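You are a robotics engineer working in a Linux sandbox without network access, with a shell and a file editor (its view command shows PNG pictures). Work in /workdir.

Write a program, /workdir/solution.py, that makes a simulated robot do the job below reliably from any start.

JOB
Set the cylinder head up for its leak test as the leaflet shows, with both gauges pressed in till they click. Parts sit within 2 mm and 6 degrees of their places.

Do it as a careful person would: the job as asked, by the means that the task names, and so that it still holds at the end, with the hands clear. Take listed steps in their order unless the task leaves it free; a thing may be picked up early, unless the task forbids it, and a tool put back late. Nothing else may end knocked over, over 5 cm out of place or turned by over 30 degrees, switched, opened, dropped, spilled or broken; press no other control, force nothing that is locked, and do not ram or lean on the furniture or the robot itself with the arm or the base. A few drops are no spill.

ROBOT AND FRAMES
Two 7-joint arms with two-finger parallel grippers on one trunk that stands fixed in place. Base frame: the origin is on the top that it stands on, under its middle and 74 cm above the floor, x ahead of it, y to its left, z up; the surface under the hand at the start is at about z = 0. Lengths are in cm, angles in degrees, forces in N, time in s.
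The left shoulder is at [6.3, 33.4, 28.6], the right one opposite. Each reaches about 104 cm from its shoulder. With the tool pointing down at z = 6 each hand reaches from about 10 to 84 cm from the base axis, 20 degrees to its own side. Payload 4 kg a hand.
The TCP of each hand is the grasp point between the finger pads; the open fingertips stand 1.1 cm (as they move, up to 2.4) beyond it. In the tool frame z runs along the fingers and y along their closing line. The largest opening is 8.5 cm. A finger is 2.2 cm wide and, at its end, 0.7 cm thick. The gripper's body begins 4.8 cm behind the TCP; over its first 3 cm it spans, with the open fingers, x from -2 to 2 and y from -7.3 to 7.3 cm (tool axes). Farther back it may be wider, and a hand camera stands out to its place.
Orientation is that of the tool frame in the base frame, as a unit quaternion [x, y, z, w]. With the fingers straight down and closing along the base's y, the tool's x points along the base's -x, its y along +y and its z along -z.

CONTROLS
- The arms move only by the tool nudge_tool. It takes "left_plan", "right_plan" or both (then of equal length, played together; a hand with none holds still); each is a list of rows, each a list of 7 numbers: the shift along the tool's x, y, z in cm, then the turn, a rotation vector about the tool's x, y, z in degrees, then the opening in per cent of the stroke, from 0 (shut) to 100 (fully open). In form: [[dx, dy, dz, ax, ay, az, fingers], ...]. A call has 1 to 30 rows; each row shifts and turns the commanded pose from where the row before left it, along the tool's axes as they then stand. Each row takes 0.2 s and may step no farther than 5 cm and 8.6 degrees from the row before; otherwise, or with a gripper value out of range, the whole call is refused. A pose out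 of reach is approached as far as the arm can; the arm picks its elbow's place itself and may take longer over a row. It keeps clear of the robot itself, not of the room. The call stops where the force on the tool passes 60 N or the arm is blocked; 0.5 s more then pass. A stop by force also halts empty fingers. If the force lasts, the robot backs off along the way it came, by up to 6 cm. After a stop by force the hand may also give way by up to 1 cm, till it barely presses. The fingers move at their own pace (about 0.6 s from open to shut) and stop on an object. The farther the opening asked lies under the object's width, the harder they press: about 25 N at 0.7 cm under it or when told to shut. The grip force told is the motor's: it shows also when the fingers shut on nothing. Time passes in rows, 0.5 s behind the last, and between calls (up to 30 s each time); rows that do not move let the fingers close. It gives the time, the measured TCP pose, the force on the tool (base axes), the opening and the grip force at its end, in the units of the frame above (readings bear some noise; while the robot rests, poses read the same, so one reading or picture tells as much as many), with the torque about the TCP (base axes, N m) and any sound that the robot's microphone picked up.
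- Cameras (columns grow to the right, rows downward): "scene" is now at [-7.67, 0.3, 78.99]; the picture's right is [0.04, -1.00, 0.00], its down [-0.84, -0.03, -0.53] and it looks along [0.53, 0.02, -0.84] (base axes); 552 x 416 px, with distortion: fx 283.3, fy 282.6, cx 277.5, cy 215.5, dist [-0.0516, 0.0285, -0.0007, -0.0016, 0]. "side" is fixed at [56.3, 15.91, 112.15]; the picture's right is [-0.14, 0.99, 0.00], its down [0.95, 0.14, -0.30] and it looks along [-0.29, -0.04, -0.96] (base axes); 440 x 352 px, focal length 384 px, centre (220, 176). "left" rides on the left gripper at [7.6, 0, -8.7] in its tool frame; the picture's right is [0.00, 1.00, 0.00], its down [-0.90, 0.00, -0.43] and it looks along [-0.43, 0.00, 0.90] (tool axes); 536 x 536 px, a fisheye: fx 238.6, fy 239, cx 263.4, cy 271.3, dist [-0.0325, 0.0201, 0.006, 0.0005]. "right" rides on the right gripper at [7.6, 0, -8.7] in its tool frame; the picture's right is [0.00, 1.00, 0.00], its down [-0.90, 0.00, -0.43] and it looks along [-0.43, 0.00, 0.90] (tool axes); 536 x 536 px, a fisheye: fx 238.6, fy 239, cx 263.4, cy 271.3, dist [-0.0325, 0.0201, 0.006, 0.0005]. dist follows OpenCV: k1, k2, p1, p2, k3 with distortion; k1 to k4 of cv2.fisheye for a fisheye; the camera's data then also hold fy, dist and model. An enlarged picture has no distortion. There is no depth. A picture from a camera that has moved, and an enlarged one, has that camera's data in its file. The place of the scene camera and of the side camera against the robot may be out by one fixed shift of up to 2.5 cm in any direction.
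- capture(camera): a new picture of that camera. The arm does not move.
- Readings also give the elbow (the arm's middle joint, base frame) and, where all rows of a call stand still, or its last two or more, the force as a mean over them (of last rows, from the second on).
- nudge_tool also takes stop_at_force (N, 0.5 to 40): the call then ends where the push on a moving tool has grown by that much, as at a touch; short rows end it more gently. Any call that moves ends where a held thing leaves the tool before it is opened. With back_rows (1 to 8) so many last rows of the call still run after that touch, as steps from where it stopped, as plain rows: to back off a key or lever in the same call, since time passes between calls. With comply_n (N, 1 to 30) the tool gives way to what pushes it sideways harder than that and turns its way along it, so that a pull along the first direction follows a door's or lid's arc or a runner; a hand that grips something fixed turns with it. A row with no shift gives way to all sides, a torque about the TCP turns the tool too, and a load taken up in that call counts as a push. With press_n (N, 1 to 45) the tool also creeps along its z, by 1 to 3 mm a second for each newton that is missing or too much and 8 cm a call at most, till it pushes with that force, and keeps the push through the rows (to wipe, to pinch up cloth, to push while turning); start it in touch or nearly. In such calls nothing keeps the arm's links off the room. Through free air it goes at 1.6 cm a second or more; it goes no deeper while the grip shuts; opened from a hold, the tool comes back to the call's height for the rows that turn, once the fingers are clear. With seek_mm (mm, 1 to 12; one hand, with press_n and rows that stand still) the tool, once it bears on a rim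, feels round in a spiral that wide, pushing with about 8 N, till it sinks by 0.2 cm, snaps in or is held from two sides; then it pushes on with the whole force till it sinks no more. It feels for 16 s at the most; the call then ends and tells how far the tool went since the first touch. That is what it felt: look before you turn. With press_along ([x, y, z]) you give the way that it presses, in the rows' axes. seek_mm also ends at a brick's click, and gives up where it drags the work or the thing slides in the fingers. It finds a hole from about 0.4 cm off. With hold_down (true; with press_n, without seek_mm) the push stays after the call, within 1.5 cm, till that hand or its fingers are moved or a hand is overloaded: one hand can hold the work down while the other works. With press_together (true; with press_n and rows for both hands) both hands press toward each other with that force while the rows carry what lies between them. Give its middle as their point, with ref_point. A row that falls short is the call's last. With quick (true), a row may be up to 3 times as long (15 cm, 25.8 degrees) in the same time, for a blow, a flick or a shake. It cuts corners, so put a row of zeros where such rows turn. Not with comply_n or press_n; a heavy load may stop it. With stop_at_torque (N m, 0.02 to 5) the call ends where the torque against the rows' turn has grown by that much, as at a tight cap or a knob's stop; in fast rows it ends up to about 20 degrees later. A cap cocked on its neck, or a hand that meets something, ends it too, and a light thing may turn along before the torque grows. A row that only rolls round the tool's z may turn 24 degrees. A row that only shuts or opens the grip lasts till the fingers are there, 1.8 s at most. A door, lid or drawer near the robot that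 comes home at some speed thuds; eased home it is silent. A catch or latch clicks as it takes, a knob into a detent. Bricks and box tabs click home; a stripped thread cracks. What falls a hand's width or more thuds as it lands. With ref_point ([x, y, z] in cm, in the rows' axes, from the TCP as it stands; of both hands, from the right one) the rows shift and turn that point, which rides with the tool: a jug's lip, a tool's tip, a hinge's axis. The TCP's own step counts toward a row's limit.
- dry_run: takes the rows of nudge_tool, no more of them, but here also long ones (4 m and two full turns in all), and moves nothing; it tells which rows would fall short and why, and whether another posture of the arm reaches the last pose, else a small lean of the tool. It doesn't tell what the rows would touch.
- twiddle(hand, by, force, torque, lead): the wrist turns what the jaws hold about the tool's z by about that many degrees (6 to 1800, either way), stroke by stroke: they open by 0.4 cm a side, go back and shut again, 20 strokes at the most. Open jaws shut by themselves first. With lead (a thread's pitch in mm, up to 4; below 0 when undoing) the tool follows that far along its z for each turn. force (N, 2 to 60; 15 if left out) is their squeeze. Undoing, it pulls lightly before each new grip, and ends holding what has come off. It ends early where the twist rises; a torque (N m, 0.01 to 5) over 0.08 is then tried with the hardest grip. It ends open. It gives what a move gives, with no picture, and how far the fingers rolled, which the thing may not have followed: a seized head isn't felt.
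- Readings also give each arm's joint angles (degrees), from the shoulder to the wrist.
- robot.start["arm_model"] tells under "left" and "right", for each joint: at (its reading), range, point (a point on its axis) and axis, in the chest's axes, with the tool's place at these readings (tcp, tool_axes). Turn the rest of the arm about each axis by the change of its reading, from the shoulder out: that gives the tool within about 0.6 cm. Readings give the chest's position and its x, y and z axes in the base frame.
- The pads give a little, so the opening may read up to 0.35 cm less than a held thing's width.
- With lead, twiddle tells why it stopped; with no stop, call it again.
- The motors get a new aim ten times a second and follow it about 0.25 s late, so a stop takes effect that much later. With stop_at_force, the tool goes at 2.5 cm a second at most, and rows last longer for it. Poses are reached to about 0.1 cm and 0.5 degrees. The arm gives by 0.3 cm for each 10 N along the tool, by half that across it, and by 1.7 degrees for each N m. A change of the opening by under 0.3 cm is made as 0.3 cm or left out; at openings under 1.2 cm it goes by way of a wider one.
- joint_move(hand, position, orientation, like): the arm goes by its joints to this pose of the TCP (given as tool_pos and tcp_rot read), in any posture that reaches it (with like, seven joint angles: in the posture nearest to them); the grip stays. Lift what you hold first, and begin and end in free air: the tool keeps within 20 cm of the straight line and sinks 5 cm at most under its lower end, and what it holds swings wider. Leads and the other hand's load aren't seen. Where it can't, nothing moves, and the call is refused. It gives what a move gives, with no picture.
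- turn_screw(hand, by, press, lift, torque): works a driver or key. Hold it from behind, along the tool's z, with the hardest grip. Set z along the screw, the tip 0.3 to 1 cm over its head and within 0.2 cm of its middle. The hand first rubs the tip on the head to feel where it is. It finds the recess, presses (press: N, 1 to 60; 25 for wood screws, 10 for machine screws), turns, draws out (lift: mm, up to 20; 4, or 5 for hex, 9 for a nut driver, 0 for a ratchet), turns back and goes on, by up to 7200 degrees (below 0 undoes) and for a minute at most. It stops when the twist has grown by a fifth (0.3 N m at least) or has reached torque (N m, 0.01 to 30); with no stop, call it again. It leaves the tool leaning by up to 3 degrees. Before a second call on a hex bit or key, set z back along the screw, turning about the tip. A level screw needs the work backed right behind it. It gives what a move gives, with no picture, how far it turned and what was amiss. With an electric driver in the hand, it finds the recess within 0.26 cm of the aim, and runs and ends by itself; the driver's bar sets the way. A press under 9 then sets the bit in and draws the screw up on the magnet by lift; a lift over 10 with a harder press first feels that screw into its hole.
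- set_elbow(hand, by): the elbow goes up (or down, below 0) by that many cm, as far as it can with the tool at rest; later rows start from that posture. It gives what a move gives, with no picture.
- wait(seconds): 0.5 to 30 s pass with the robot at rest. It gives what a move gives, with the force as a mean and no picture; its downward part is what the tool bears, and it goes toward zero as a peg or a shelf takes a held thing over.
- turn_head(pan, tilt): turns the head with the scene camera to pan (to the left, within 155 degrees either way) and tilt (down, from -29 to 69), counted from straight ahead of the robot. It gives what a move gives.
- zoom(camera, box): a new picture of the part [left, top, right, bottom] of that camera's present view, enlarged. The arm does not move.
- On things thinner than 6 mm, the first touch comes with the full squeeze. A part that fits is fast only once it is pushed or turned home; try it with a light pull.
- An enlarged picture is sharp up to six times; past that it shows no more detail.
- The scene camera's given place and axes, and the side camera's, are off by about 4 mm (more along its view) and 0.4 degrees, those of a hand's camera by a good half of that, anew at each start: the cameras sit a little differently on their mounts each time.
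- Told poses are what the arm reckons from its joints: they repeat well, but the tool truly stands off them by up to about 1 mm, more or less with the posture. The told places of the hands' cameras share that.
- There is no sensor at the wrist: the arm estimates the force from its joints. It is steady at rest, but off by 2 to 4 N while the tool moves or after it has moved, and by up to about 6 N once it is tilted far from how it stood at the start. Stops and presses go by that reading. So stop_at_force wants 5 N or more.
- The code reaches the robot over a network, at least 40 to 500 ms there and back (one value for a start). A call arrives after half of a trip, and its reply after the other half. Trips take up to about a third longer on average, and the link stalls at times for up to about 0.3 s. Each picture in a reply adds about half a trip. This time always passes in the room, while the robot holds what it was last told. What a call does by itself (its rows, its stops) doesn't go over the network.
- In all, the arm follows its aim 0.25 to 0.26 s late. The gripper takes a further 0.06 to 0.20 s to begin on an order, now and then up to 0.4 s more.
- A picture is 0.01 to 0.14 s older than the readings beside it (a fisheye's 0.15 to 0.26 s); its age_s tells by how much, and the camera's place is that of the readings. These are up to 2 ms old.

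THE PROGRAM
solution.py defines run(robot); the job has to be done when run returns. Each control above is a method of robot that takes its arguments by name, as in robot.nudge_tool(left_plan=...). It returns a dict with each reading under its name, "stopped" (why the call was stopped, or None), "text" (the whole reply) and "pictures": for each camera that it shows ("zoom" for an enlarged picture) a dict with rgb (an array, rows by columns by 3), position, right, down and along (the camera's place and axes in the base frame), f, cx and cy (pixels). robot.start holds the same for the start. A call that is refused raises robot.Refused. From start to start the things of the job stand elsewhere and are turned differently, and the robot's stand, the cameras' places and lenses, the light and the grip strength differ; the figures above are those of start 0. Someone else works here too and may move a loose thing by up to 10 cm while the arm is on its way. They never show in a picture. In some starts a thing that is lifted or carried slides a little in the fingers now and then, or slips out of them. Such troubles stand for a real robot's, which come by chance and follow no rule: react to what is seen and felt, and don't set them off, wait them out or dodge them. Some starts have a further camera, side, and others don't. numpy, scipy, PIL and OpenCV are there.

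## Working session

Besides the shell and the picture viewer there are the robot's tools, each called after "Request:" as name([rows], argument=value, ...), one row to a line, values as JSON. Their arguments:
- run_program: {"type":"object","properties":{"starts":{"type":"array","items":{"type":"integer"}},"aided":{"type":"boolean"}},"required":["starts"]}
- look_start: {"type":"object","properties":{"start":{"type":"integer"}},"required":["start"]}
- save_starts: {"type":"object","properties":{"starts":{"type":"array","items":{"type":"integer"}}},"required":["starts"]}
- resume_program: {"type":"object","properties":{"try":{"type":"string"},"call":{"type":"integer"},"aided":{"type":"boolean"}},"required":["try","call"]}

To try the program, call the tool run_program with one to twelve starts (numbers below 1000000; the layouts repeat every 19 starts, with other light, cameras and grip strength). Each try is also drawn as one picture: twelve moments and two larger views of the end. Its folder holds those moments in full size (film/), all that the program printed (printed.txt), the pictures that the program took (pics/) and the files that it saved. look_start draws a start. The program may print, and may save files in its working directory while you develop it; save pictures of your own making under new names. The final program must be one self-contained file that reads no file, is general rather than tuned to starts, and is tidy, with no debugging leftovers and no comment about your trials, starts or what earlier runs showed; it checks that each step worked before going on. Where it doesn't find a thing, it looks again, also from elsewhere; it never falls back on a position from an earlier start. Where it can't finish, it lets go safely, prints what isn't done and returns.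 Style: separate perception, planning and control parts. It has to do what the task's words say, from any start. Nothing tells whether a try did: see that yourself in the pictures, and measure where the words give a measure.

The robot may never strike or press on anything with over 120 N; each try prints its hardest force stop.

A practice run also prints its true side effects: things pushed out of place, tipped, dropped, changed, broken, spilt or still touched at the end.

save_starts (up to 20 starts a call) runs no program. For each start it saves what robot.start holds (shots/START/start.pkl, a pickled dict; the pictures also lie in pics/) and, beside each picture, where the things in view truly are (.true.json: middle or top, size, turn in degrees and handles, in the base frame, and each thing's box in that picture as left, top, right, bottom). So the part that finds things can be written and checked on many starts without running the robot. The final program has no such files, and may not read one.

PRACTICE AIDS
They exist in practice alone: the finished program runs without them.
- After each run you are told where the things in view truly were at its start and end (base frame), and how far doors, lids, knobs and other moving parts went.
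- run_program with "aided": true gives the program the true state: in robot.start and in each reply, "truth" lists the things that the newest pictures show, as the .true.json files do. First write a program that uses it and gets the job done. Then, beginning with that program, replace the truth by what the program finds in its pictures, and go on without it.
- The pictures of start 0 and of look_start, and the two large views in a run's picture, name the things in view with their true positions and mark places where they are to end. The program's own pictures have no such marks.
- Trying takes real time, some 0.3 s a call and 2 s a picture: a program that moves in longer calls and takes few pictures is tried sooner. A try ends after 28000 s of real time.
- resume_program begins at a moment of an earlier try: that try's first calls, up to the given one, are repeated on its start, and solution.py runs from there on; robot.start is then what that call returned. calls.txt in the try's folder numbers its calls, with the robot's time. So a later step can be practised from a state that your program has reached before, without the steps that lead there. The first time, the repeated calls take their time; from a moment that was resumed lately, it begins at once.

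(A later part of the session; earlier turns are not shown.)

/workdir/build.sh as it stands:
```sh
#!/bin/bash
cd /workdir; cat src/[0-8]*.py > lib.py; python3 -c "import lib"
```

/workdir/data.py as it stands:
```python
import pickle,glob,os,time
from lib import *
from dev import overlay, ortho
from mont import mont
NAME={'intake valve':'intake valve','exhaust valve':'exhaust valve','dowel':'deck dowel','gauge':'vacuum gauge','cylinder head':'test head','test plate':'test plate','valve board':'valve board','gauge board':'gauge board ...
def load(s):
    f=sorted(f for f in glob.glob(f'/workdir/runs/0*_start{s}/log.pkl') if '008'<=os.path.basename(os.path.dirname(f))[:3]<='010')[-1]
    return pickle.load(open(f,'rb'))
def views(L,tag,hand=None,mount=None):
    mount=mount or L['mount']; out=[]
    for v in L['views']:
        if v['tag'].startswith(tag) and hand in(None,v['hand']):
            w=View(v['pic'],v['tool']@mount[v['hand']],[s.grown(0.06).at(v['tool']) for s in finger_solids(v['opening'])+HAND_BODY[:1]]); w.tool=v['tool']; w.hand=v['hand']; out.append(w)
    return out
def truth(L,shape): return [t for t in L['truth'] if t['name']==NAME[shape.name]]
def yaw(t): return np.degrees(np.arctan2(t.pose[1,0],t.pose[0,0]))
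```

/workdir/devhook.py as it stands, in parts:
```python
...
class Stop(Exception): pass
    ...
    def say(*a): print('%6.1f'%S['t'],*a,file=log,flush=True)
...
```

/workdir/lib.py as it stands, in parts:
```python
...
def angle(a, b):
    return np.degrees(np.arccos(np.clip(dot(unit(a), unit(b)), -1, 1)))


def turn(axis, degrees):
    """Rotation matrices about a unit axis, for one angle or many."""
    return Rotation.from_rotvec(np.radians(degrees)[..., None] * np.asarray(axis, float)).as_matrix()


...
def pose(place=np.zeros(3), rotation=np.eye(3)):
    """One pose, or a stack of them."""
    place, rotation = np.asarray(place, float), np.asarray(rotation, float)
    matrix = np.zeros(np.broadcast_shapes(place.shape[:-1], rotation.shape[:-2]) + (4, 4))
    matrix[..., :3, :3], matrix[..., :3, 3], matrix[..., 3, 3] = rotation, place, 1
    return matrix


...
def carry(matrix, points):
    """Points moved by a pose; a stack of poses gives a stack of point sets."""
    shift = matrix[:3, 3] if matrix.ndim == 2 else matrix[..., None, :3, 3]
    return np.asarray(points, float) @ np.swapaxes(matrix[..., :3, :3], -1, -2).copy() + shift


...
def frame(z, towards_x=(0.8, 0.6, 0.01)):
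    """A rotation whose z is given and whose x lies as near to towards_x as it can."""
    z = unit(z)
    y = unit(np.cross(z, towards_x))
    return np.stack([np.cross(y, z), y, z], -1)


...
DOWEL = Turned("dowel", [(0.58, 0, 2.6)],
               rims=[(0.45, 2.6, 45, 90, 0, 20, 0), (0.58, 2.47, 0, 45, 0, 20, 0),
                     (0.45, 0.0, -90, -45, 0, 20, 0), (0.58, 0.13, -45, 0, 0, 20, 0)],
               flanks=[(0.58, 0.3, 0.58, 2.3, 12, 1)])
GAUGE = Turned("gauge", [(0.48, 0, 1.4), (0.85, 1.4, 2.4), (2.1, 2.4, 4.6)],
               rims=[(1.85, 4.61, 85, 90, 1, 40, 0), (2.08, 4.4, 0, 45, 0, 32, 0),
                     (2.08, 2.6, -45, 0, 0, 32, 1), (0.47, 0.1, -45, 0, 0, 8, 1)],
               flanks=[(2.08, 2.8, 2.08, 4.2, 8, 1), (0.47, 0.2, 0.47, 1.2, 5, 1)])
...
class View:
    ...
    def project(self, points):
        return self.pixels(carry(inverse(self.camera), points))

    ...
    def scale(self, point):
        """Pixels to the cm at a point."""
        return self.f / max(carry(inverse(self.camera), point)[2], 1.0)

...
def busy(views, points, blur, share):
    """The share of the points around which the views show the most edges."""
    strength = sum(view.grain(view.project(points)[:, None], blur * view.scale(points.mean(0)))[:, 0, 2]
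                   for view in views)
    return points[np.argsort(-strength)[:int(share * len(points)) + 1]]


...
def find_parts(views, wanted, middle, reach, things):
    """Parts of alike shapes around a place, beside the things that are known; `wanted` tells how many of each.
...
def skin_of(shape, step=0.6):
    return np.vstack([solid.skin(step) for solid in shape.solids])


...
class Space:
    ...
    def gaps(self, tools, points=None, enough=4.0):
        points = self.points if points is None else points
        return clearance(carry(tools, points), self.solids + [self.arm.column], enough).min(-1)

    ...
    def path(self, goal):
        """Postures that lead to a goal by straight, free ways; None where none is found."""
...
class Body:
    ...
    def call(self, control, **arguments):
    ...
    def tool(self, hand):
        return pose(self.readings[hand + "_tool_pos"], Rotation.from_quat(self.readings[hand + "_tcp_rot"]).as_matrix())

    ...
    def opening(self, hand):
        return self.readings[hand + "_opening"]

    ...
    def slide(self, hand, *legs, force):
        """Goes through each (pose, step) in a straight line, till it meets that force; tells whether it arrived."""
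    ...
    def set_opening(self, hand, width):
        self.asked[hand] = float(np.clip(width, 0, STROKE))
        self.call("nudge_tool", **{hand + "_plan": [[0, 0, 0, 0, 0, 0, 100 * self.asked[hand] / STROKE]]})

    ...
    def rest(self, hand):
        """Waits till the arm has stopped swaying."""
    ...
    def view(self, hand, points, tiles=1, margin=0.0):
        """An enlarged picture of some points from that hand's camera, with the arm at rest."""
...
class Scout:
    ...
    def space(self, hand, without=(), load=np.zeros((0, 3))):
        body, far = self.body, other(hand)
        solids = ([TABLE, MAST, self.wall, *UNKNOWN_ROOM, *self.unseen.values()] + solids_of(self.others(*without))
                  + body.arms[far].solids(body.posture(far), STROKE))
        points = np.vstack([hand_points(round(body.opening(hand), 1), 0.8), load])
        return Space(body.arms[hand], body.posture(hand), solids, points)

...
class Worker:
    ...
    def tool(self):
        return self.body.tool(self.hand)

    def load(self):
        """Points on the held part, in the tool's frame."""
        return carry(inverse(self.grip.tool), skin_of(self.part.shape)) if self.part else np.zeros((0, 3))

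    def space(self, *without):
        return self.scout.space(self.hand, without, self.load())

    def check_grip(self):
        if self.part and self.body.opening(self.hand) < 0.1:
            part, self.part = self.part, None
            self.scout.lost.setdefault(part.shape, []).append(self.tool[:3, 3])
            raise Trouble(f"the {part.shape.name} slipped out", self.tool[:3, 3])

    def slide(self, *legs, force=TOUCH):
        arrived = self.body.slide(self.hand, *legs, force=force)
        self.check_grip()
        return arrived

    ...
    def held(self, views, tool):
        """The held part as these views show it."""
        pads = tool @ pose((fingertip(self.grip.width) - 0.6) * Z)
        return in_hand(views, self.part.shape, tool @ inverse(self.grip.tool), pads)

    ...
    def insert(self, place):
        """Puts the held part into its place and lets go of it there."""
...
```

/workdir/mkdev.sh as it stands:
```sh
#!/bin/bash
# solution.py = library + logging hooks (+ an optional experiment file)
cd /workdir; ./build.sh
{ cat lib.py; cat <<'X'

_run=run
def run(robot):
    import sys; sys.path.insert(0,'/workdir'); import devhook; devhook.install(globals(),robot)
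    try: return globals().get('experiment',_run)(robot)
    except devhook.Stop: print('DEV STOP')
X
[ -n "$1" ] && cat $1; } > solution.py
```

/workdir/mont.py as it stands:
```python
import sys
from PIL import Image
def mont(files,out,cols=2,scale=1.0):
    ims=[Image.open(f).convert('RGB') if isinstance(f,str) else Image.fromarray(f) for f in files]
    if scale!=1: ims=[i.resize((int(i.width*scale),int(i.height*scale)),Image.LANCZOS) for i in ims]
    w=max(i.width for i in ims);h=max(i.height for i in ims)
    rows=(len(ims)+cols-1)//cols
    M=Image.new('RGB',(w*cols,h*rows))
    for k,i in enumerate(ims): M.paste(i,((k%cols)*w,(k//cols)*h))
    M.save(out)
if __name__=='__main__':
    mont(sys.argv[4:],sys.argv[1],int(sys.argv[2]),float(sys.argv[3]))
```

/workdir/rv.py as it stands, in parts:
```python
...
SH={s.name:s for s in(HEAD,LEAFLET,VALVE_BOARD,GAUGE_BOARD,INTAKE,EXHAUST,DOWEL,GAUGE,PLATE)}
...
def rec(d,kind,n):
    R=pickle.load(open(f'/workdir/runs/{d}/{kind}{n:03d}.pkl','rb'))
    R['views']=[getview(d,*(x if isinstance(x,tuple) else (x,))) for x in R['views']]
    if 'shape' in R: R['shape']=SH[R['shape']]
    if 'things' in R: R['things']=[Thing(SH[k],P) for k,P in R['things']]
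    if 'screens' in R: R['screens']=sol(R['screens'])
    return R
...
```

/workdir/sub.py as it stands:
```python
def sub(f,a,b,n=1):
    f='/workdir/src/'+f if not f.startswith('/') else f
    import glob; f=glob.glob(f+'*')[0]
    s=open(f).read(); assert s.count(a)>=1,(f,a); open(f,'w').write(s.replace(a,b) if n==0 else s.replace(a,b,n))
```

Request:
run_program(starts=[319,426,427,428,430,431], aided=true)

```text
start 319: the program ran to its end; ended at 1433 s after 689 calls; force stops 0; side effects: none; picture: runs/025_start319/film.png
truly, at the start (base frame, cm): intake valve middle [31.0, 41.8, 4.8], turned -90.0 degrees; intake valve middle [37.0, 36.6, 4.8], turned -90.0 degrees; intake valve middle [31.0, 31.4, 4.8], turned -90.0 degrees; intake valve middle [37.0, 26.2, 4.8], turned -90.0 degrees; exhaust valve middle [37.0, 41.8, 4.8], turned -90.0 degrees; exhaust valve middle [22.7, 39.3, 0.8], turned -53.0 degrees; exhaust valve middle [41.6, 48.5, 0.8], turned 1.0 degrees; exhaust valve middle [25.4, 27.0, 4.4], turned 7.0 degrees; deck dowel middle [38.6, -12.0, 1.3], turned 129.0 degrees; deck dowel middle [28.7, -11.2, 0.6], turned 180.0 degrees; test plate middle [43.0, -28.0, 3.6], turned -42.0 degrees; vacuum gauge middle [24.9, -44.0, 2.1], turned 149.0 degrees; vacuum gauge middle [24.9, -35.2, 2.7], turned -93.0 degrees; test head middle [32.5, 5.0, 5.3], turned -90.0 degrees; leak test leaflet middle [62.1, 13.6, 13.3], turned -88.0 degrees; valve board middle [34.0, 34.0, 1.7], turned -90.0 degrees
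truly, at the end (base frame, cm): intake valve middle [29.8, -11.3, 4.4], turned 61.0 degrees; intake valve middle [34.6, 8.5, 6.0], turned -132.0 degrees; intake valve middle [34.5, -2.5, 6.0], turned -128.0 degrees; intake valve middle [34.5, 1.5, 6.0], turned -117.0 degrees; exhaust valve middle [30.5, -2.6, 6.0], turned -169.0 degrees; exhaust valve middle [30.5, 8.4, 6.0], turned -56.0 degrees; exhaust valve middle [41.6, 48.5, 0.8], turned 1.0 degrees; exhaust valve middle [30.5, 1.5, 6.0], turned 74.0 degrees; deck dowel middle [38.6, -12.0, 1.3], turned 129.0 degrees; deck dowel middle [18.5, -11.2, 0.6], turned 0.0 degrees; test plate middle [43.0, -28.0, 3.6], turned -42.0 degrees; vacuum gauge middle [24.9, -44.0, 2.1], turned 149.0 degrees; vacuum gauge middle [24.9, -35.2, 2.7], turned -93.0 degrees
Setback: the intake valve slipped out
Setback: the intake valve slipped out
Setback: the intake valve slipped out
Setback: the exhaust valve slipped out
The head is set up for its leak test.

start 426: the program ran to its end; ended at 1156 s after 593 calls; force stops 0; side effects: none; picture: runs/025_start426/film.png
truly, at the start (base frame, cm): intake valve middle [27.2, 37.9, 4.8], turned -94.0 degrees; intake valve middle [32.9, 32.3, 4.8], turned -94.0 degrees; intake valve middle [26.6, 27.5, 4.8], turned -94.0 degrees; intake valve middle [32.3, 21.9, 4.8], turned -94.0 degrees; exhaust valve middle [33.2, 37.5, 4.8], turned -94.0 degrees; exhaust valve middle [26.9, 32.7, 4.8], turned -94.0 degrees; exhaust valve middle [32.6, 27.1, 4.8], turned -94.0 degrees; exhaust valve middle [26.3, 22.3, 4.8], turned -94.0 degrees; deck dowel middle [23.3, -22.1, 1.7], turned -89.0 degrees; deck dowel middle [23.3, -26.6, 1.7], turned -89.0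 degrees; test plate middle [38.9, -33.7, 3.7], turned -60.0 degrees; vacuum gauge middle [23.4, -33.1, 2.7], turned -89.0 degrees; vacuum gauge middle [20.9, -46.3, 2.3], turned -19.0 degrees; leak test leaflet middle [56.4, 4.3, 13.3], turned -89.0 degrees; valve board middle [29.8, 29.9, 1.7], turned -94.0 degrees; test head middle [27.5, 0.0, 5.3], turned -90.0 degrees
truly, at the end (base frame, cm): intake valve middle [29.5, 7.6, 6.0], turned -87.0 degrees; intake valve middle [29.5, 3.5, 6.0], turned -132.0 degrees; intake valve middle [29.6, -3.5, 6.0], turned -161.0 degrees; intake valve middle [29.5, -7.6, 6.0], turned -135.0 degrees; exhaust valve middle [25.4, 7.5, 6.0], turned -163.0 degrees; exhaust valve middle [25.5, 3.4, 6.0], turned -105.0 degrees; exhaust valve middle [25.5, -3.5, 6.0], turned -144.0 degrees; exhaust valve middle [25.5, -7.6, 6.0], turned -141.0 degrees; deck dowel middle [31.5, -11.4, 10.9], turned -124.0 degrees; deck dowel middle [23.5, 11.4, 10.9], turned -146.0 degrees; test plate middle [27.5, 0.0, 12.9], turned 90.0 degrees; vacuum gauge middle [27.5, -6.2, 14.1], turned -78.0 degrees; vacuum gauge middle [27.5, 6.2, 14.1], turned -3.0 degrees
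The head is set up for its leak test.

start 427: the program ran to its end; ended at 1243 s after 706 calls; force stops 0; side effects: none; picture: runs/025_start427/film.png
truly, at the start (base frame, cm): intake valve middle [24.4, 38.5, 4.8], turned -86.0 degrees; intake valve middle [30.7, 33.7, 4.8], turned -86.0 degrees; intake valve middle [25.0, 28.2, 4.8], turned -86.0 degrees; intake valve middle [21.2, 22.9, 0.9], turned 1.0 degrees; exhaust valve middle [34.0, 40.6, 0.8], turned 14.0 degrees; exhaust valve middle [24.7, 33.3, 4.8], turned -86.0 degrees; exhaust valve middle [31.4, 17.0, 0.8], turned -96.0 degrees; exhaust valve middle [38.1, 20.3, 0.8], turned 170.0 degrees; deck dowel middle [23.4, -23.6, 1.7], turned -95.0 degrees; deck dowel middle [23.0, -28.1, 1.7], turned -95.0 degrees; test plate middle [39.7, -37.4, 3.7], turned -146.0 degrees; vacuum gauge middle [22.5, -34.5, 2.7], turned -95.0 degrees; vacuum gauge middle [21.8, -42.0, 2.7], turned -95.0 degrees; leak test leaflet middle [55.7, 4.3, 13.3], turned -87.0 degrees; test head middle [27.5, 0.0, 5.3], turned -90.0 degrees; gauge board middle [29.5, -34.1, 0.7], turned -95.0 degrees
truly, at the end (base frame, cm): intake valve middle [29.6, -7.5, 6.0], turned -169.0 degrees; intake valve middle [29.5, -3.5, 6.0], turned -161.0 degrees; intake valve middle [29.6, 3.5, 6.0], turned -118.0 degrees; intake valve middle [29.6, 7.6, 6.0], turned -22.0 degrees; exhaust valve middle [25.5, 3.5, 6.0], turned -7.0 degrees; exhaust valve middle [25.5, -7.6, 6.0], turned -133.0 degrees; exhaust valve middle [25.5, 7.5, 6.0], turned -60.0 degrees; exhaust valve middle [25.4, -3.5, 6.0], turned -86.0 degrees; deck dowel middle [31.5, -11.4, 10.9], turned -79.0 degrees; deck dowel middle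 [23.5, 11.4, 10.9], turned 39.0 degrees; test plate middle [27.5, -0.1, 12.9], turned -90.0 degrees; vacuum gauge middle [27.4, -6.3, 14.1], turned -102.0 degrees; vacuum gauge middle [27.5, 6.1, 14.1], turned -70.0 degrees
The head is set up for its leak test.

start 428: the program ran to its end; ended at 5293 s after 3617 calls; force stops 0; side effects: none; picture: runs/025_start428/film.png
truly, at the start (base frame, cm): intake valve middle [30.5, 39.7, 4.4], turned 44.0 degrees; intake valve middle [32.0, 31.6, 4.8], turned -90.0 degrees; intake valve middle [26.0, 26.4, 4.8], turned -90.0 degrees; intake valve middle [32.0, 21.2, 4.8], turned -90.0 degrees; exhaust valve middle [21.9, 35.5, 0.8], turned -172.0 degrees; exhaust valve middle [26.0, 31.6, 4.8], turned -90.0 degrees; exhaust valve middle [36.7, 28.7, 2.5], turned -135.0 degrees; exhaust valve middle [27.2, 17.7, 3.4], turned -19.0 degrees; deck dowel middle [25.2, -46.0, 1.3], turned -84.0 degrees; deck dowel middle [24.0, -16.8, 1.3], turned -147.0 degrees; test plate middle [35.5, -31.5, 3.7], turned -90.0 degrees; vacuum gauge middle [24.5, -32.5, 2.7], turned -90.0 degrees; vacuum gauge middle [24.5, -40.0, 2.7], turned -90.0 degrees; valve board middle [29.0, 29.0, 1.7], turned -90.0 degrees; test head middle [27.5, 0.0, 5.3], turned -90.0 degrees; leak test leaflet middle [55.2, 5.9, 13.3], turned -89.0 degrees
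truly, at the end (base frame, cm): intake valve middle [29.5, 7.6, 6.0], turned -10.0 degrees; intake valve middle [29.5, 3.5, 6.0], turned -135.0 degrees; intake valve middle [29.5, -3.5, 6.0], turned -164.0 degrees; intake valve middle [29.6, -7.5, 6.0], turned -134.0 degrees; exhaust valve middle [25.4, 7.6, 6.0], turned -37.0 degrees; exhaust valve middle [25.4, -7.5, 6.0], turned -153.0 degrees; exhaust valve middle [25.5, 3.4, 6.0], turned -22.0 degrees; exhaust valve middle [25.5, -3.4, 6.0], turned -135.0 degrees; deck dowel middle [31.5, -11.4, 10.9], turned -23.0 degrees; deck dowel middle [23.5, 11.4, 10.9], turned -144.0 degrees; test plate middle [27.5, 0.0, 12.9], turned 90.0 degrees; vacuum gauge middle [27.5, -6.2, 14.1], turned -91.0 degrees; vacuum gauge middle [23.9, -42.1, 3.0], turned -39.0 degrees; leak test leaflet middle [55.2, 5.9, 13.3], turned -89.0 degrees; valve board middle [29.0, 29.0, 1.7], turned -90.0 degrees; test head middle [27.5, 0.0, 5.3], turned -90.0 degrees
Setback: the right arm did not arrive: stopped (right hand): the held thing left the tool; the commanded pose is now the measured one
Setback: the gauge slipped out
Setback: the gauge slipped out just over its place
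Setback: the gauge is not where it was
Setback: no gauge was found
DEV STOP

start 430: the program ran to its end; ended at 1579 s after 843 calls; force stops 0; side effects: none; picture: runs/025_start430/film.png
truly, at the start (base frame, cm): intake valve middle [20.9, 41.5, 4.8], turned -90.0 degrees; intake valve middle [26.9, 36.3, 4.8], turned -90.0 degrees; intake valve middle [13.6, 31.8, 0.9], turned -108.0 degrees; intake valve middle [30.4, 26.6, 3.4], turned -142.0 degrees; exhaust valve middle [24.7, 47.6, 0.8], turned 55.0 degrees; exhaust valve middle [13.7, 38.1, 0.8], turned 28.0 degrees; exhaust valve middle [26.8, 31.1, 4.8], turned -90.0 degrees; exhaust valve middle [20.8, 25.9, 4.8], turned -90.0 degrees; deck dowel middle [20.7, -18.7, 1.7], turned -93.0 degrees; deck dowel middle [22.1, -11.5, 1.3], turned 57.0 degrees; test plate middle [31.2, -29.2, 3.7], turned -93.0 degrees; vacuum gauge middle [20.1, -29.7, 2.7], turned -93.0 degrees; vacuum gauge middle [19.7, -37.1, 2.7], turned -93.0 degrees; gauge board middle [27.2, -29.0, 0.7], turned -93.0 degrees; leak test leaflet middle [51.0, 13.9, 13.3], turned -94.0 degrees; valve board middle [23.9, 33.7, 1.7], turned -90.0 degrees
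truly, at the end (base frame, cm): intake valve middle [24.6, -2.6, 6.0], turned 173.0 degrees; intake valve middle [24.6, 1.5, 6.0], turned -133.0 degrees; intake valve middle [24.5, 12.5, 6.0], turned 0.0 degrees; intake valve middle [24.6, 8.5, 6.0], turned -76.0 degrees; exhaust valve middle [20.5, 8.5, 6.0], turned -176.0 degrees; exhaust valve middle [20.5, 1.6, 6.0], turned 45.0 degrees; exhaust valve middle [20.4, -2.6, 6.0], turned -117.0 degrees; exhaust valve middle [20.5, 12.6, 6.0], turned -3.0 degrees; deck dowel middle [26.5, -6.4, 10.9], turned -103.0 degrees; deck dowel middle [18.5, 16.4, 10.9], turned 85.0 degrees; test plate middle [22.5, 5.0, 12.9], turned -90.0 degrees; vacuum gauge middle [22.6, -1.2, 14.1], turned -90.0 degrees; vacuum gauge middle [22.5, 11.2, 14.1], turned -119.0 degrees
Setback: the intake valve was not gripped
The head is set up for its leak test.

start 431: the program ran to its end; ended at 1067 s after 628 calls; force stops 0; side effects: none; picture: runs/025_start431/film.png
truly, at the start (base frame, cm): intake valve middle [22.4, 36.7, 4.8], turned -90.0 degrees; intake valve middle [28.4, 31.5, 4.8], turned -90.0 degrees; intake valve middle [22.4, 26.3, 4.8], turned -90.0 degrees; intake valve middle [29.0, 17.5, 0.9], turned 92.0 degrees; exhaust valve middle [41.5, 37.1, 0.8], turned -93.0 degrees; exhaust valve middle [22.4, 31.5, 4.8], turned -90.0 degrees; exhaust valve middle [28.4, 26.3, 4.8], turned -90.0 degrees; exhaust valve middle [22.4, 21.1, 4.8], turned -90.0 degrees; deck dowel middle [19.8, -38.7, 1.3], turned 149.0 degrees; deck dowel middle [43.4, -30.5, 1.3], turned -36.0 degrees; test plate middle [35.5, -31.5, 3.7], turned -90.0 degrees; vacuum gauge middle [24.5, -32.5, 2.7], turned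 -90.0 degrees; vacuum gauge middle [24.5, -40.0, 2.7], turned -90.0 degrees; test head middle [27.5, 0.0, 5.3], turned -90.0 degrees; leak test leaflet middle [55.2, 7.2, 13.3], turned -91.0 degrees; valve board middle [25.4, 28.9, 1.7], turned -90.0 degrees
truly, at the end (base frame, cm): intake valve middle [29.5, 3.4, 6.0], turned -132.0 degrees; intake valve middle [29.6, -3.5, 6.0], turned -132.0 degrees; intake valve middle [29.6, -7.6, 6.0], turned -179.0 degrees; intake valve middle [29.5, 7.5, 6.0], turned -21.0 degrees; exhaust valve middle [25.5, 7.5, 6.0], turned -8.0 degrees; exhaust valve middle [25.5, 3.4, 6.0], turned -127.0 degrees; exhaust valve middle [25.5, -3.5, 6.0], turned -133.0 degrees; exhaust valve middle [25.4, -7.6, 6.0], turned -116.0 degrees; deck dowel middle [23.5, 11.4, 10.9], turned 117.0 degrees; deck dowel middle [31.5, -11.4, 10.9], turned -6.0 degrees; test plate middle [27.4, 0.0, 12.9], turned -90.0 degrees; vacuum gauge middle [27.4, -6.2, 14.1], turned -79.0 degrees; vacuum gauge middle [27.4, 6.2, 14.1], turned 56.0 degrees
The head is set up for its leak test.
```

```bash
cd /workdir; grep -n "TROUBLE\|SURVEY\|found\|Traceback\|TAKE\|CONFIRM" runs/025_start428/trace.txt | cut -c1-170 | sed -n '30,75p'
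```

```text
334: 981.1 CONFIRM test plate | call 534 real 708
339: 985.5 TAKE right  | call 539 real 718
350:1010.2 !! TROUBLE the right arm did not arrive: stopped (right hand): the held thing left the tool; the commanded pose is now the measured one
352:1010.2 !! TROUBLE the gauge slipped out
354:1010.2 SURVEY right [ 31.47 -31.56   0.  ] 24 | call 550 real 728
361:1042.7   found v 126r 127r 128r 129r 130r [1] ['g 0.72/1.00 [ 25.1 -42.8   3.4] 89'] t10
363:1042.7 TAKE right  | call 583 real 772
375:1089.2 !! TROUBLE the gauge slipped out
376:1089.2 CONFIRM gauge | call 595 real 790
387:1115.4 SURVEY right [27.46  0.08 10.59] 16 | call 619 real 806
393:1146.5   found v 141r 142r 143r 144r 145r [1] [] t19
395:1146.5 TAKE right  | call 654 real 850
416:1208.7 CONFIRM gauge | call 682 real 882
420:1214.3 SURVEY right [ 27.46 -35.92  -0.01] 16 | call 688 real 886
426:1251.1   found v 155r 156r 157r 158r 159r [1] [] t23
427:1251.1 SURVEY right [ 27.46 -13.92  -0.01] 16 | call 728 real 930
433:1308.0   found v 160r 161r 162r 163r 164r [1] [] t14
434:1308.0 SURVEY left [27.46  0.08 10.59] 16 | call 760 real 970
442:1357.9   found v 165l 166l 167l 168l 169l [1] [] t15
443:1357.9 SURVEY right [ 31.51 -31.51   0.  ] 24 | call 797 real 1009
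451:1406.4   found v 170r 171r 172r 173r 174r [1] [] t22
452:1406.4 SURVEY right [ 13.46 -47.92  -0.01] 16 | call 834 real 1058
458:1470.2   found v 175r 176r 177r 178r 179r [1] [] t20
459:1470.2 SURVEY left [41.46  0.08 -0.01] 16 | call 868 real 1104
466:1527.6   found v 180l 181l 182l 183l 184l [1] [] t13
467:1527.6 SURVEY left [13.46  0.08 -0.01] 16 | call 906 real 1144
473:1576.1   found v 185l 186l 187l 188l 189l [1] [] t15
474:1576.1 SURVEY right [ 27.46 -57.92  -0.01] 16 | call 941 real 1180
481:1626.5   found v 190r 191r 192r 193r 194r [1] [] t23
482:1626.5 SURVEY right [ 41.46 -47.92  -0.01] 16 | call 979 real 1225
488:1679.1   found v 195r 196r 197r 198r 199r [1] [] t11
489:1679.1 SURVEY right [ 13.46 -23.92  -0.01] 16 | call 1014 real 1256
495:1723.8   found v 200r 201r 202r 203r 204r [1] [] t14
496:1723.8 SURVEY left [27.46 14.08 -0.01] 16 | call 1047 real 1290
505:1779.1   found v 205l 206l 207l 208l 209l [1] [] t8
506:1779.1 SURVEY right [ 41.46 -23.92  -0.01] 16 | call 1087 real 1320
513:1830.6   found v 210r 211r 212r 213r 214r [1] [] t10
514:1830.6 SURVEY right [ -0.54 -35.92  -0.01] 16 | call 1128 real 1349
524:1881.3   found v 215r 216r 217r 218r 219r [1] [] t14
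525:1881.3 SURVEY right [ 55.46 -13.92  -0.01] 16 | call 1165 real 1386
534:1939.7   found v 220r 221r 222r 223r 224r [1] [] t14
535:1939.7 SURVEY right [ -0.54 -13.92  -0.01] 16 | call 1202 real 1430
542:1997.5   found v 225r 226r 227r 228r 229r [1] [] t14
543:1997.5 SURVEY left [ 27.46 -35.92  -0.01] 16 | call 1237 real 1471
551:2065.0   found v 230l 231l 232l 233l [1] [] t18
552:2065.0 SURVEY right [ 55.46 -35.92  -0.01] 16 | call 1274 real 1512
```

```bash
cd /workdir && sed -n '337,426p' runs/025_start428/trace.txt | cut -c1-200; cat rv.py; cat tmp/why.py
```

```text
 985.5 FILL gauge | call 539 real 713
 985.5   picks gauge [ 24.5  -40.07   2.71] 0 11 w4.2 pitch -15 op 5.8 cost 1.4 z[-0.25 -0.01 -0.97] lift [0. 0. 4.] t4.7
 985.5 TAKE right  | call 539 real 718
 991.5     nudge r [17.94 -5.71 29.05] F [-0. -1. -1.] op 5.76 rows 1   
 996.1     joint r [ 26.46 -40.05  11.48] F [ 1. -1. -0.] op 5.76 dq 1   
 996.9     nudge r [ 26.44 -40.01  11.47] F [ 1. -1. -0.] op 5.76 rows 1   
 998.0   spot v 124r gauge 0.94 [ 24.44 -39.99   2.71] d [-0.06  0.09  0.  ] 0.1
1002.5     nudge r [ 24.86 -39.95   5.62] F [0. 0. 0.] op 5.76 rows 15   
1004.1     nudge r [ 24.88 -39.95   5.66] F [0. 0. 0.] op 4.2 rows 1   
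1006.3     nudge r [ 24.87 -39.95   9.64] F [ 0. -1. -1.] op 4.0 rows 5   
1007.4   in_hand v 125r 0.24 tip [ 30.19 -39.69   4.89] d [5.72 0.27 0.5 ] turn 44.1 lean 44.5 | reg t1.8
1007.4 INSERT gauge | call 549 real 726
1010.2     joint r [ 24.87 -39.95   9.64] F [ 0. -1. -1.] op 0.0 dq 37 stopped (right hand): the held thing left the tool; the commanded pose is now the measured one  
1010.2 !! TROUBLE the right arm did not arrive: stopped (right hand): the held thing left the tool; the commanded pose is now the measured one
1010.2 FILL gauge | call 550 real 728
1010.2 !! TROUBLE the gauge slipped out
1010.2 FILL gauge | call 550 real 728
1010.2 SURVEY right [ 31.47 -31.56   0.  ] 24 | call 550 real 728
1012.7     joint r [ 24.83 -35.41  26.77] F [ 0. -1. -1.] op 0.0 dq 1   
1025.6     joint r [ 28.68 -34.2   27.52] F [-1. -1. -1.] op 0.0 dq 1   
1030.4     joint r [ 38.06 -38.95  25.97] F [-0. -1. -0.] op 0.0 dq 1   
1035.0     joint r [ 41.3  -23.88  24.81] F [0. 0. 0.] op 0.0 dq 3   
1040.5     joint r [ 24.75 -17.15  22.79] F [ 1. -0. -2.] op 0.0 dq 4   
1042.7   fixture gauge board 0.76 [ 31.51 -31.51   1.41] t2
1042.7   found v 126r 127r 128r 129r 130r [1] ['g 0.72/1.00 [ 25.1 -42.8   3.4] 89'] t10
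1042.7   picks gauge [ 25.07 -42.76   3.44] 89 18 w4.2 pitch 45 op 5.8 cost 2.5 z[-0.13  0.68 -0.72] lift [0. 0. 4.] t11.5
1042.7 TAKE right  | call 583 real 772
1061.3     nudge r [ 24.78 -17.15  22.78] F [ 1. -0. -2.] op 5.83 rows 1   
1066.4     joint r [ 26.33 -49.32   8.97] F [-0. -1.  1.] op 5.83 dq 1   
1067.2     nudge r [ 26.34 -49.32   8.99] F [-0. -1.  1.] op 5.83 rows 1   
1068.4   spot v 131r gauge 0.94 [ 25.   -42.62   3.44] d [-0.08  0.15  0.01] 0.2
1072.8     nudge r [ 25.49 -45.04   4.66] F [-0. -1.  3.] op 5.83 rows 15   
1074.6     nudge r [ 25.5  -45.05   4.66] F [-0. -1.  3.] op 4.11 rows 1   
1076.9     nudge r [ 25.49 -45.03   8.73] F [ 1. -0.  0.] op 0.29 rows 4 stopped in row 4 (right hand): the held thing left the tool; the commanded pose is now the measured one  
1078.0   in_hand v 132r 0.33 tip [ 24.85 -47.23   2.32] d [ 0.26 -6.9  -5.13] turn 67.8 lean 26.2 | reg t4.5
1078.0 INSERT gauge | call 593 real 787
1086.7     joint r [ 31.54 -24.19  17.02] F [-0. -2.  2.] op 0.0 dq 0   
1089.2     joint r [28.3  -6.97 21.  ] F [ 0. -2.  1.] op 0.0 dq 1   
1089.2 !! TROUBLE the gauge slipped out
1089.2 CONFIRM gauge | call 595 real 790
1092.1     joint r [32.46  4.9  32.04] F [ 0. -1. -1.] op 0.0 dq 1   
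1093.5     joint r [33.47 -7.25 24.69] F [-0. -0. -0.] op 0.0 dq 1   
1096.9   in_place v 133r 134l gauge 0.03 [0. 0. 0.] lean 0.0 | reg 0.61 [-0.04 -0.01 -0.01] 0.65 [-0.06 -0.03 -0.01]
1100.5     joint r [36.22 -4.05 22.69] F [ 0. -0. -1.] op 0.0 dq 0   
1103.9   in_place v 135r 136l gauge 0.09 [ 0.   -0.   -0.01] lean 0.0 | reg 0.82 [-0.    0.01 -0.  ] 0.60 [-0.06 -0.03 -0.01]
1106.5     joint r [34.04 -4.29 24.24] F [-1.  0. -2.] op 0.0 dq 1   
1109.9   in_place v 137r 138l gauge 0.04 [ 0.   -0.    0.04] lean 0.0 | reg 0.78 [-0.01  0.03 -0.  ] 0.61 [-0.06 -0.03 -0.01]
1113.1     joint r [ 36.2  -10.82  21.74] F [0. 1. 0.] op 0.0 dq 1   
1115.4   in_place v 139r 140l gauge 0.03 [ 0.  0. -0.] lean 0.0 | reg 0.78 [ 0.01 -0.05 -0.  ] 0.61 [-0.06 -0.03 -0.01]
1115.4 FILL gauge | call 619 real 806
1115.4 SURVEY right [27.46  0.08 10.59] 16 | call 619 real 806
1118.4     joint r [34.1  -3.68 30.1 ] F [-0. -2. -2.] op 0.0 dq 1   
1124.2     joint r [26.33  1.93 31.51] F [-0. -1. -1.] op 0.0 dq 0   
1131.9     joint r [ 31.39 -13.98  25.71] F [-1. -1. -1.] op 0.0 dq 9   
1138.4     joint r [38.37 -6.55 27.2 ] F [0. 1. 0.] op 0.0 dq 3   
1144.2     joint r [31.34  2.1  31.13] F [ 0.  0. -2.] op 0.0 dq 1   
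1146.5   found v 141r 142r 143r 144r 145r [1] [] t19
1146.5   picks gauge [ 24.49 -32.58   2.71] 1 18 w4.2 pitch -15 op 5.8 cost 1.5 z[-0.25 -0.02 -0.97] lift [0. 0. 4.] t3.4
1146.5 TAKE right  | call 654 real 850
1165.8     nudge r [31.35  2.09 31.1 ] F [ 0.  0. -2.] op 5.76 rows 1   
1169.7     joint r [ 26.38 -32.36  11.47] F [ 1. -1.  0.] op 5.76 dq 0   
1170.5     nudge r [ 26.41 -32.35  11.48] F [ 1. -1.  0.] op 5.76 rows 1   
1171.7   spot v 146r gauge 0.94 [ 24.47 -32.52   2.71] d [-0.02  0.05 -0.  ] 0.1
1176.1     nudge r [ 24.99 -32.49   5.68] F [-0. -1.  1.] op 5.76 rows 15   
1178.3     nudge r [ 24.99 -32.48   5.69] F [-0. -1.  1.] op 4.2 rows 1   
1180.5     nudge r [ 24.94 -32.48   9.65] F [ 0. -0. -1.] op 4.2 rows 5   
1182.8   in_hand v 147r 0.70 tip [ 24.5  -32.55   4.43] d [-0.04  0.    0.06] turn 0.2 lean 1.0 | reg t0.0
1182.8 INSERT gauge | call 665 real 860
1185.9     joint r [ 42.99 -21.46  17.46] F [ 1.  0. -2.] op 4.2 dq 1   
1187.7     joint r [27.88 -6.07 21.47] F [ 0. -0. -1.] op 4.2 dq 1   
1190.0   in_hand v 148r 149l 0.72 tip [27.4  -6.12 16.25] d [-0.09 -0.    0.04] turn 0.4 lean 0.3 | reg 0.63 [ 0.03 -0.02 -0.01] 0.56 [-0.05 -0.02  0.  ] t0.0
1192.6     nudge r [28.   -6.13 19.04] F [-0. -0. -0.] op 4.2 rows 4   
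1193.7   in_hand v 150r 151l 0.75 tip [27.47 -6.08 13.84] d [-0.01 -0.01 -0.  ] turn 0.1 lean 0.4 | reg 0.54 [ 0.04 -0.   -0.  ] 0.61 [-0.06 -0.01 -0.  ] t0.0
1198.1     nudge r [27.98 -6.13 17.2 ] F [ 0. -1.  6.] op 4.2 rows 14   
1199.3   in_hand v 152r 0.76 tip [27.46 -6.16 11.99] d [0.01 0.   0.01] turn 0.3 lean 0.3 | reg t0.0
1203.0     nudge r [28.05 -6.12 16.51] F [-3. -5. 28.] op 4.2 rows 14  snap 
1204.8     nudge r [28.04 -6.16 16.51] F [ 0. -0.  0.] op 5.17 rows 1   
1207.4     nudge r [29.3  -6.16 20.23] F [ 0. -1.  1.] op 5.17 rows 6   
1208.7     nudge r [29.28 -6.16 21.32] F [ 0. -1.  1.] op 5.17 rows 3   
1208.7 CONFIRM gauge | call 682 real 882
1211.0     joint r [ 19.32 -11.02  22.18] F [-0. -0. -1.] op 5.17 dq 0   
1214.3   in_place v 153r 154l gauge 0.84 [-0.02 -0.02  0.05] lean 0.2 | reg 0.73 [ 0.01 -0.02 -0.  ] 0.52 [-0.06  0.04  0.  ]
1214.3 FILL gauge | call 688 real 886
1214.3 SURVEY right [ 27.46 -35.92  -0.01] 16 | call 688 real 886
1217.8     joint r [ 20.74 -32.18  19.5 ] F [ 0. -0. -0.] op 5.17 dq 2   
1228.8     joint r [ 28.7  -36.97  20.9 ] F [-1. -1. -1.] op 5.17 dq 1   
1235.8     joint r [ 34.03 -40.39  19.32] F [ 0. -1.  0.] op 5.17 dq 0   
1242.9     joint r [ 34.63 -28.23  18.17] F [-0. -2.  0.] op 5.17 dq 1   
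1248.8     joint r [ 20.72 -24.45  16.24] F [ 0. -1. -2.] op 5.17 dq 0   
1251.1   found v 155r 156r 157r 158r 159r [1] [] t23
from data import *
SH={s.name:s for s in(HEAD,LEAFLET,VALVE_BOARD,GAUGE_BOARD,INTAKE,EXHAUST,DOWEL,GAUGE,PLATE)}
np.set_printoptions(precision=2,suppress=True,linewidth=200)
def sol(L): return [{'Box':Box,'Cylinder':Cylinder}[t](a,b,w) for t,a,b,w in L]
def getview(d,n,camera=None,robot=None):
    D=pickle.load(open(f'/workdir/runs/{d}/v{n:03d}.pkl','rb')); v=View(D['pic'],D['camera'] if camera is None else camera,sol(D['robot'] if robot is None else robot),D.get('metal',200.)); v.tool=D['tool']; v.opening=D['opening']; v.hand=D['hand']; return v
def rec(d,kind,n):
    R=pickle.load(open(f'/workdir/runs/{d}/{kind}{n:03d}.pkl','rb'))
    R['views']=[getview(d,*(x if isinstance(x,tuple) else (x,))) for x in R['views']]
    if 'shape' in R: R['shape']=SH[R['shape']]
    if 'things' in R: R['things']=[Thing(SH[k],P) for k,P in R['things']]
    if 'screens' in R: R['screens']=sol(R['screens'])
    return R
def state(d,last=-1):
    D=pickle.load(open(sorted(glob.glob(f'/workdir/runs/{d}/c[0-9]*.pkl'))[last],'rb')); D['things']=[Thing(SH[k],P) for k,P in D['things']]; return D
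def rect(v,P,x,y,z,half,k=60):
    g=np.arange(-half,half,1/k)+.5/k; U,V=np.meshgrid(g,g); im=sample(v.rgb,v.project(carry(P,np.stack([x+U,y-V,z+0*U],-1).reshape(-1,3))).reshape(len(g),len(g),2)).astype(np.uint8).copy()
    def px(a,b): return (int(round(((a-x)+half)*k*16)),int(round((half-(b-y))*k*16)))
    return im,px
def show(v,things,size=470):
    im=v.picture['rgb'].copy(); s=size/max(im.shape); im=cv2.resize(im,None,fx=s,fy=s)
    for t in things:
        _,px,_,_,_,vis=trace(v,t.shape,t.pose[None],list(v.robot))
        for u in px[vis]: cv2.circle(im,tuple(np.round(((u+.5)*s-.5)*16).astype(int)),14,(0,255,0) if isinstance(t.shape,Turned) else (255,0,255),-1,cv2.LINE_AA,4)
    return im
# why is there no pick?  why.py run-dir shape [checkpoint index]
import sys; sys.path.insert(0,'/workdir'); sys.path.insert(0,'/workdir/tmp')
from t10 import *
from rv import state
np.set_printoptions(precision=2,suppress=True,linewidth=200)
def restore(d,i=-1):
    s=int(d.split('start')[1])%19; job=world(s); sc=job.scout; St=state(d,i); sc.things=St['things']; sc.placed={PLACES[a]:sc.things[b] for a,b in St['placed'].items()}
    sc.wall=Box(*St['wall']); sc.unseen={}; job.worker.failed=St['failed']
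    for h in HANDS: sc.park(h)
    return job
if __name__=='__main__':
  job=restore(sys.argv[1],int(sys.argv[3]) if len(sys.argv)>3 else -1); sc=job.scout; shape=SH[sys.argv[2]]
  print([(t.shape.name[0],t.middle.round(1).tolist(),round(angle(t.axis,Z))) for t in sc.loose()])
  for part in sc.loose(shape):
   for hand in (hand_for(shape),other(hand_for(shape))):
    sc.make_room(hand,part.middle); sp=sc.space(hand,[part])
    print(hand,part.middle,part.axis,'burdens',[t.shape.name for t in burdens(part,sc.loose(),sc.things)])
    H=holds(sp,part,grips_of(shape),[]); print(len(H))
    place=[p for p in PLACES if p.shape is shape and p not in sc.placed][0]
    over=solids_of(t for t in sc.things if t is not part and t.shape not in HOLES)
    for cost,g,tool,op in H[:4]:
        z=g.tool[:3,2]
        print('%.2f'%cost,'w',g.width,'pitch %.0f'%np.degrees(np.arctan2(-z[0],-z[2])),tool[:3,2].round(2),op,'post',len(sp.best_postures([tool])[1]),'in',way_in(sp,tool,op) is not None,'out',way_out(sp,part,tool,g.width,over),'puts',len(plan_insertions(sp,place,sc.home(place),g)),len(job.worker.set_downs(sp,part,g)))
```

```bash
cd /workdir && export OMP_NUM_THREADS=1 && cat > tmp/t50.py <<'E'
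import sys; sys.path.insert(0,'/workdir')
from rv import *
from mont import mont
R=rec('025_start428','f',155)
ims=[]
for v in R['views']:
    c=v.project(np.array([[23.9,-42.1,3.0]]))[0].astype(int); s=int(v.scale(np.array([23.9,-42.1,3]))*5)
    im=np.pad(v.picture['rgb'],((s,s),(s,s),(0,0)))[c[1]:c[1]+2*s,c[0]:c[0]+2*s]; ims.append(cv2.resize(im,(260,260)))
mont(ims,'tmp/a.png',5,1)
E
python3 tmp/t50.py
```

```text
(no output)
```

View /workdir/tmp/a.png

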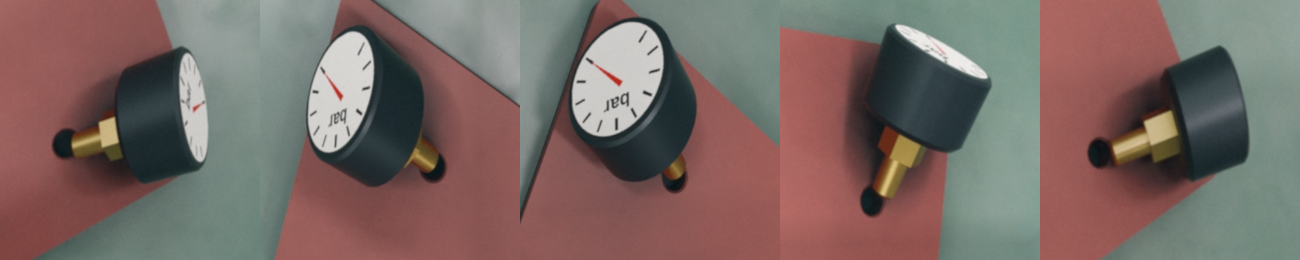

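```bash
cd /workdir && export OMP_NUM_THREADS=1 && cp lib.py tmp/lib_old.py && python3 - <<'E'
from sub import sub
sub('40','''                                         for side in (1, -1) for along in np.arange(1, 7, 0.7)]), free, 30))
''','''                                         for side in (1, -1) for along in np.arange(1, 7, 0.7)]), free, 30))
    for tilt in {GAUGE: (30, 56, 135), DOWEL: (50,)}.get(shape, ()):
        height = -((skin_of(shape) - shape.middle) @ turn(Y, tilt).T)[:, 2].min()
        middles = busy(views, places + height * Z, girth, 0.08)
        ways = turn(Z, np.arange(0, 360, 30)) @ turn(Y, tilt) @ Z
        families.append((np.concatenate([pose(middles - half * way, frame(way)) for way in ways]),
                         (0.3, 0.3, 0.4, 8, 8, 0), 12))
''')
sub('85','''    def check_grip(self):
        if self.part and self.body.opening(self.hand) < 0.1:
''','''    def check_grip(self):
        if self.part and "left the tool" in str(self.body.readings.get("stopped")):
            self.body.call("wait", seconds=1.5)
        if self.part and self.body.opening(self.hand) < 0.1:
''')
sub('85','''        body.rest(hand)
        seen = self.held([body.view(hand, carry(self.tool, self.load()), margin=1.5)], self.tool)
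''','''        body.rest(hand)
        self.check_grip()
        seen = self.held([body.view(hand, carry(self.tool, self.load()), margin=1.5)], self.tool)
''')
E
./build.sh; cat > tmp/t51.py <<'E'
import sys,time; sys.path.insert(0,'/workdir')
from rv import *
for n in (155,170,175,190):
    R=rec('025_start428','f',n); t=time.time()
    r=find_parts(R['views'],{SH[k]:c for k,c in R['wanted'].items()},R['middle'],R['reach'],R['things'])
    print(n,[(p.shape.name,round(p.score,2),p.middle,round(angle(p.axis,Z))) for p in r],time.time()-t)
E
python3 tmp/t51.py; cat data.py; grep -h "left the tool" runs/*/trace.txt | grep -v TROUBLE | cut -c1-120 | tail -20
```

```text
155 [('gauge', np.float64(0.86), array([ 23.92, -42.17,   2.98]), 57)] 9.91303038597107
170 [('gauge', np.float64(0.74), array([ 23.89, -42.15,   2.92]), 57)] 13.561224937438965
175 [('gauge', np.float64(0.9), array([ 23.9 , -42.08,   2.94]), 57)] 8.634361505508423
190 [] 33.55947470664978
import pickle,glob,os,time
from lib import *
from dev import overlay, ortho
from mont import mont
NAME={'intake valve':'intake valve','exhaust valve':'exhaust valve','dowel':'deck dowel','gauge':'vacuum gauge','cylinder head':'test head','test plate':'test plate','valve board':'valve board','gauge board':'gauge board','leaflet':'leak test leaflet'}
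def load(s):
    f=sorted(f for f in glob.glob(f'/workdir/runs/0*_start{s}/log.pkl') if '008'<=os.path.basename(os.path.dirname(f))[:3]<='010')[-1]
    return pickle.load(open(f,'rb'))
def views(L,tag,hand=None,mount=None):
    mount=mount or L['mount']; out=[]
    for v in L['views']:
        if v['tag'].startswith(tag) and hand in(None,v['hand']):
            w=View(v['pic'],v['tool']@mount[v['hand']],[s.grown(0.06).at(v['tool']) for s in finger_solids(v['opening'])+HAND_BODY[:1]]); w.tool=v['tool']; w.hand=v['hand']; out.append(w)
    return out
def truth(L,shape): return [t for t in L['truth'] if t['name']==NAME[shape.name]]
def yaw(t): return np.degrees(np.arctan2(t.pose[1,0],t.pose[0,0]))
1242.7     joint l [51.65 40.94 11.43] F [2. 0. 0.] op 0.0 dq 56 stopped (left hand): the held thing left the tool; the 
 527.9     joint l [41.33 40.01  7.82] F [1. 2. 1.] op 0.0 dq 50 stopped (left hand): the held thing left the tool; the 
 845.5     nudge l [21.14 16.3   9.47] F [-0.  1.  1.] op 0.0 rows 8 stopped in row 7 (left hand): the held thing left t
 476.6     nudge l [13.69 26.84  7.3 ] F [-0. -1. -0.] op 0.0 rows 8 stopped in row 3 (left hand): the held thing left t
 341.4     nudge l [27.42 26.88  9.93] F [-2. -2. -1.] op 0.0 rows 9 stopped in row 2 (left hand): the held thing left t
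 394.9     nudge l [33.27 18.18  9.45] F [ 2.  1. -2.] op 0.0 rows 7 stopped in row 7 (left hand): the held thing left t
 678.8     joint l [19.33  4.73 32.08] F [ 1. -1.  1.] op 0.0 dq 20 stopped (left hand): the held thing left the tool; t
 338.1     joint l [43.12 15.89 22.46] F [1. 1. 1.] op 0.0 dq 10 stopped (left hand): the held thing left the tool; the 
 586.7     joint r [35.83 -3.18 22.23] F [-1.  1. -0.] op 0.0 dq 88 stopped (right hand): the held thing left the tool; 
 759.9     joint l [21.55 35.22  8.2 ] F [ 2. -0. -1.] op 0.0 dq 42 stopped (left hand): the held thing left the tool; t
1202.7     joint r [ 49.61 -29.36  23.98] F [-1. -1. -1.] op 0.0 dq 1 stopped (right hand): the held thing left the tool
 359.0     nudge l [40.43 43.53  4.14] F [-1. -1.  2.] op 0.0 rows 12 stopped in row 7 (left hand): the held thing left 
 437.3     joint l [32.58 42.99 10.29] F [-1. -1.  2.] op 0.0 dq 24 stopped (left hand): the held thing left the tool; t
 992.4     joint l [13.82 45.61  8.81] F [ 0. -0.  2.] op 0.0 dq 44 stopped (left hand): the held thing left the tool; t
1277.9     nudge l [16.76 43.39  7.34] F [-2. -1.  1.] op 0.0 rows 6 stopped in row 3 (left hand): the held thing left t
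 249.9     joint l [32.5   3.25 24.67] F [-0. -2.  1.] op 0.0 dq 4 stopped (left hand): the held thing left the tool; th
 380.5     nudge l [29.34 32.02  8.98] F [-1. -1. -0.] op 0.0 rows 10 stopped in row 3 (left hand): the held thing left 
 474.9     nudge l [34.65  8.28 13.02] F [ 0.  2. -0.] op 0.0 rows 29 stopped in row 29 (left hand): the held thing left
1010.2     joint r [ 24.87 -39.95   9.64] F [ 0. -1. -1.] op 0.0 dq 37 stopped (right hand): the held thing left the too
1076.9     nudge r [ 25.49 -45.03   8.73] F [ 1. -0.  0.] op 0.29 rows 4 stopped in row 4 (right hand): the held thing l
```

```bash
cd /workdir && cat >> devhook.py <<'E'
    if 19000<=num<20000:
        rnd=np.random.default_rng(num); mode=(num-19000)//19
        G['PLACES']=PL[8:] if mode%2==0 else PL[:4] if mode%4==1 else PL[4:8]
        W=G['Worker']; insert=W.insert; count={}; G['SAME']=9; G['LIMIT']=3000
        def dropping(w,place):
            count[place]=count.get(place,0)+1
            if count[place]>(2 if place.shape.name=='gauge' else 1) or rnd.random()<0.2: return insert(w,place)
            b=w.body; T=G['shifted'](w.tool,rnd.normal(size=3)*(1.2,1.2,0)+rnd.uniform(0.5,3)*Z)
            T=T@G['pose'](rotation=G['turn'](G['Y'],rnd.normal()*(5 if place.shape.name=='test plate' else 15)))
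            if w.space().gaps(T)>0.8: w.slide((T,2))
            say('INJECT DROP',place.shape.name,w.tool[:3,3])
            b.set_opening(w.hand,b.opening(w.hand)+1.5); b.call('wait',seconds=1); b.set_opening(w.hand,0); w.check_grip()
            return insert(w,place)
        W.insert=dropping
E
./mkdev.sh; rm -rf runs/01[0-7]_*/pics runs/01[0-9]_*/film 2>/dev/null; df -h /workdir | tail -1
```

```text
/dev/vda        252G   18G   64G  22% /
```

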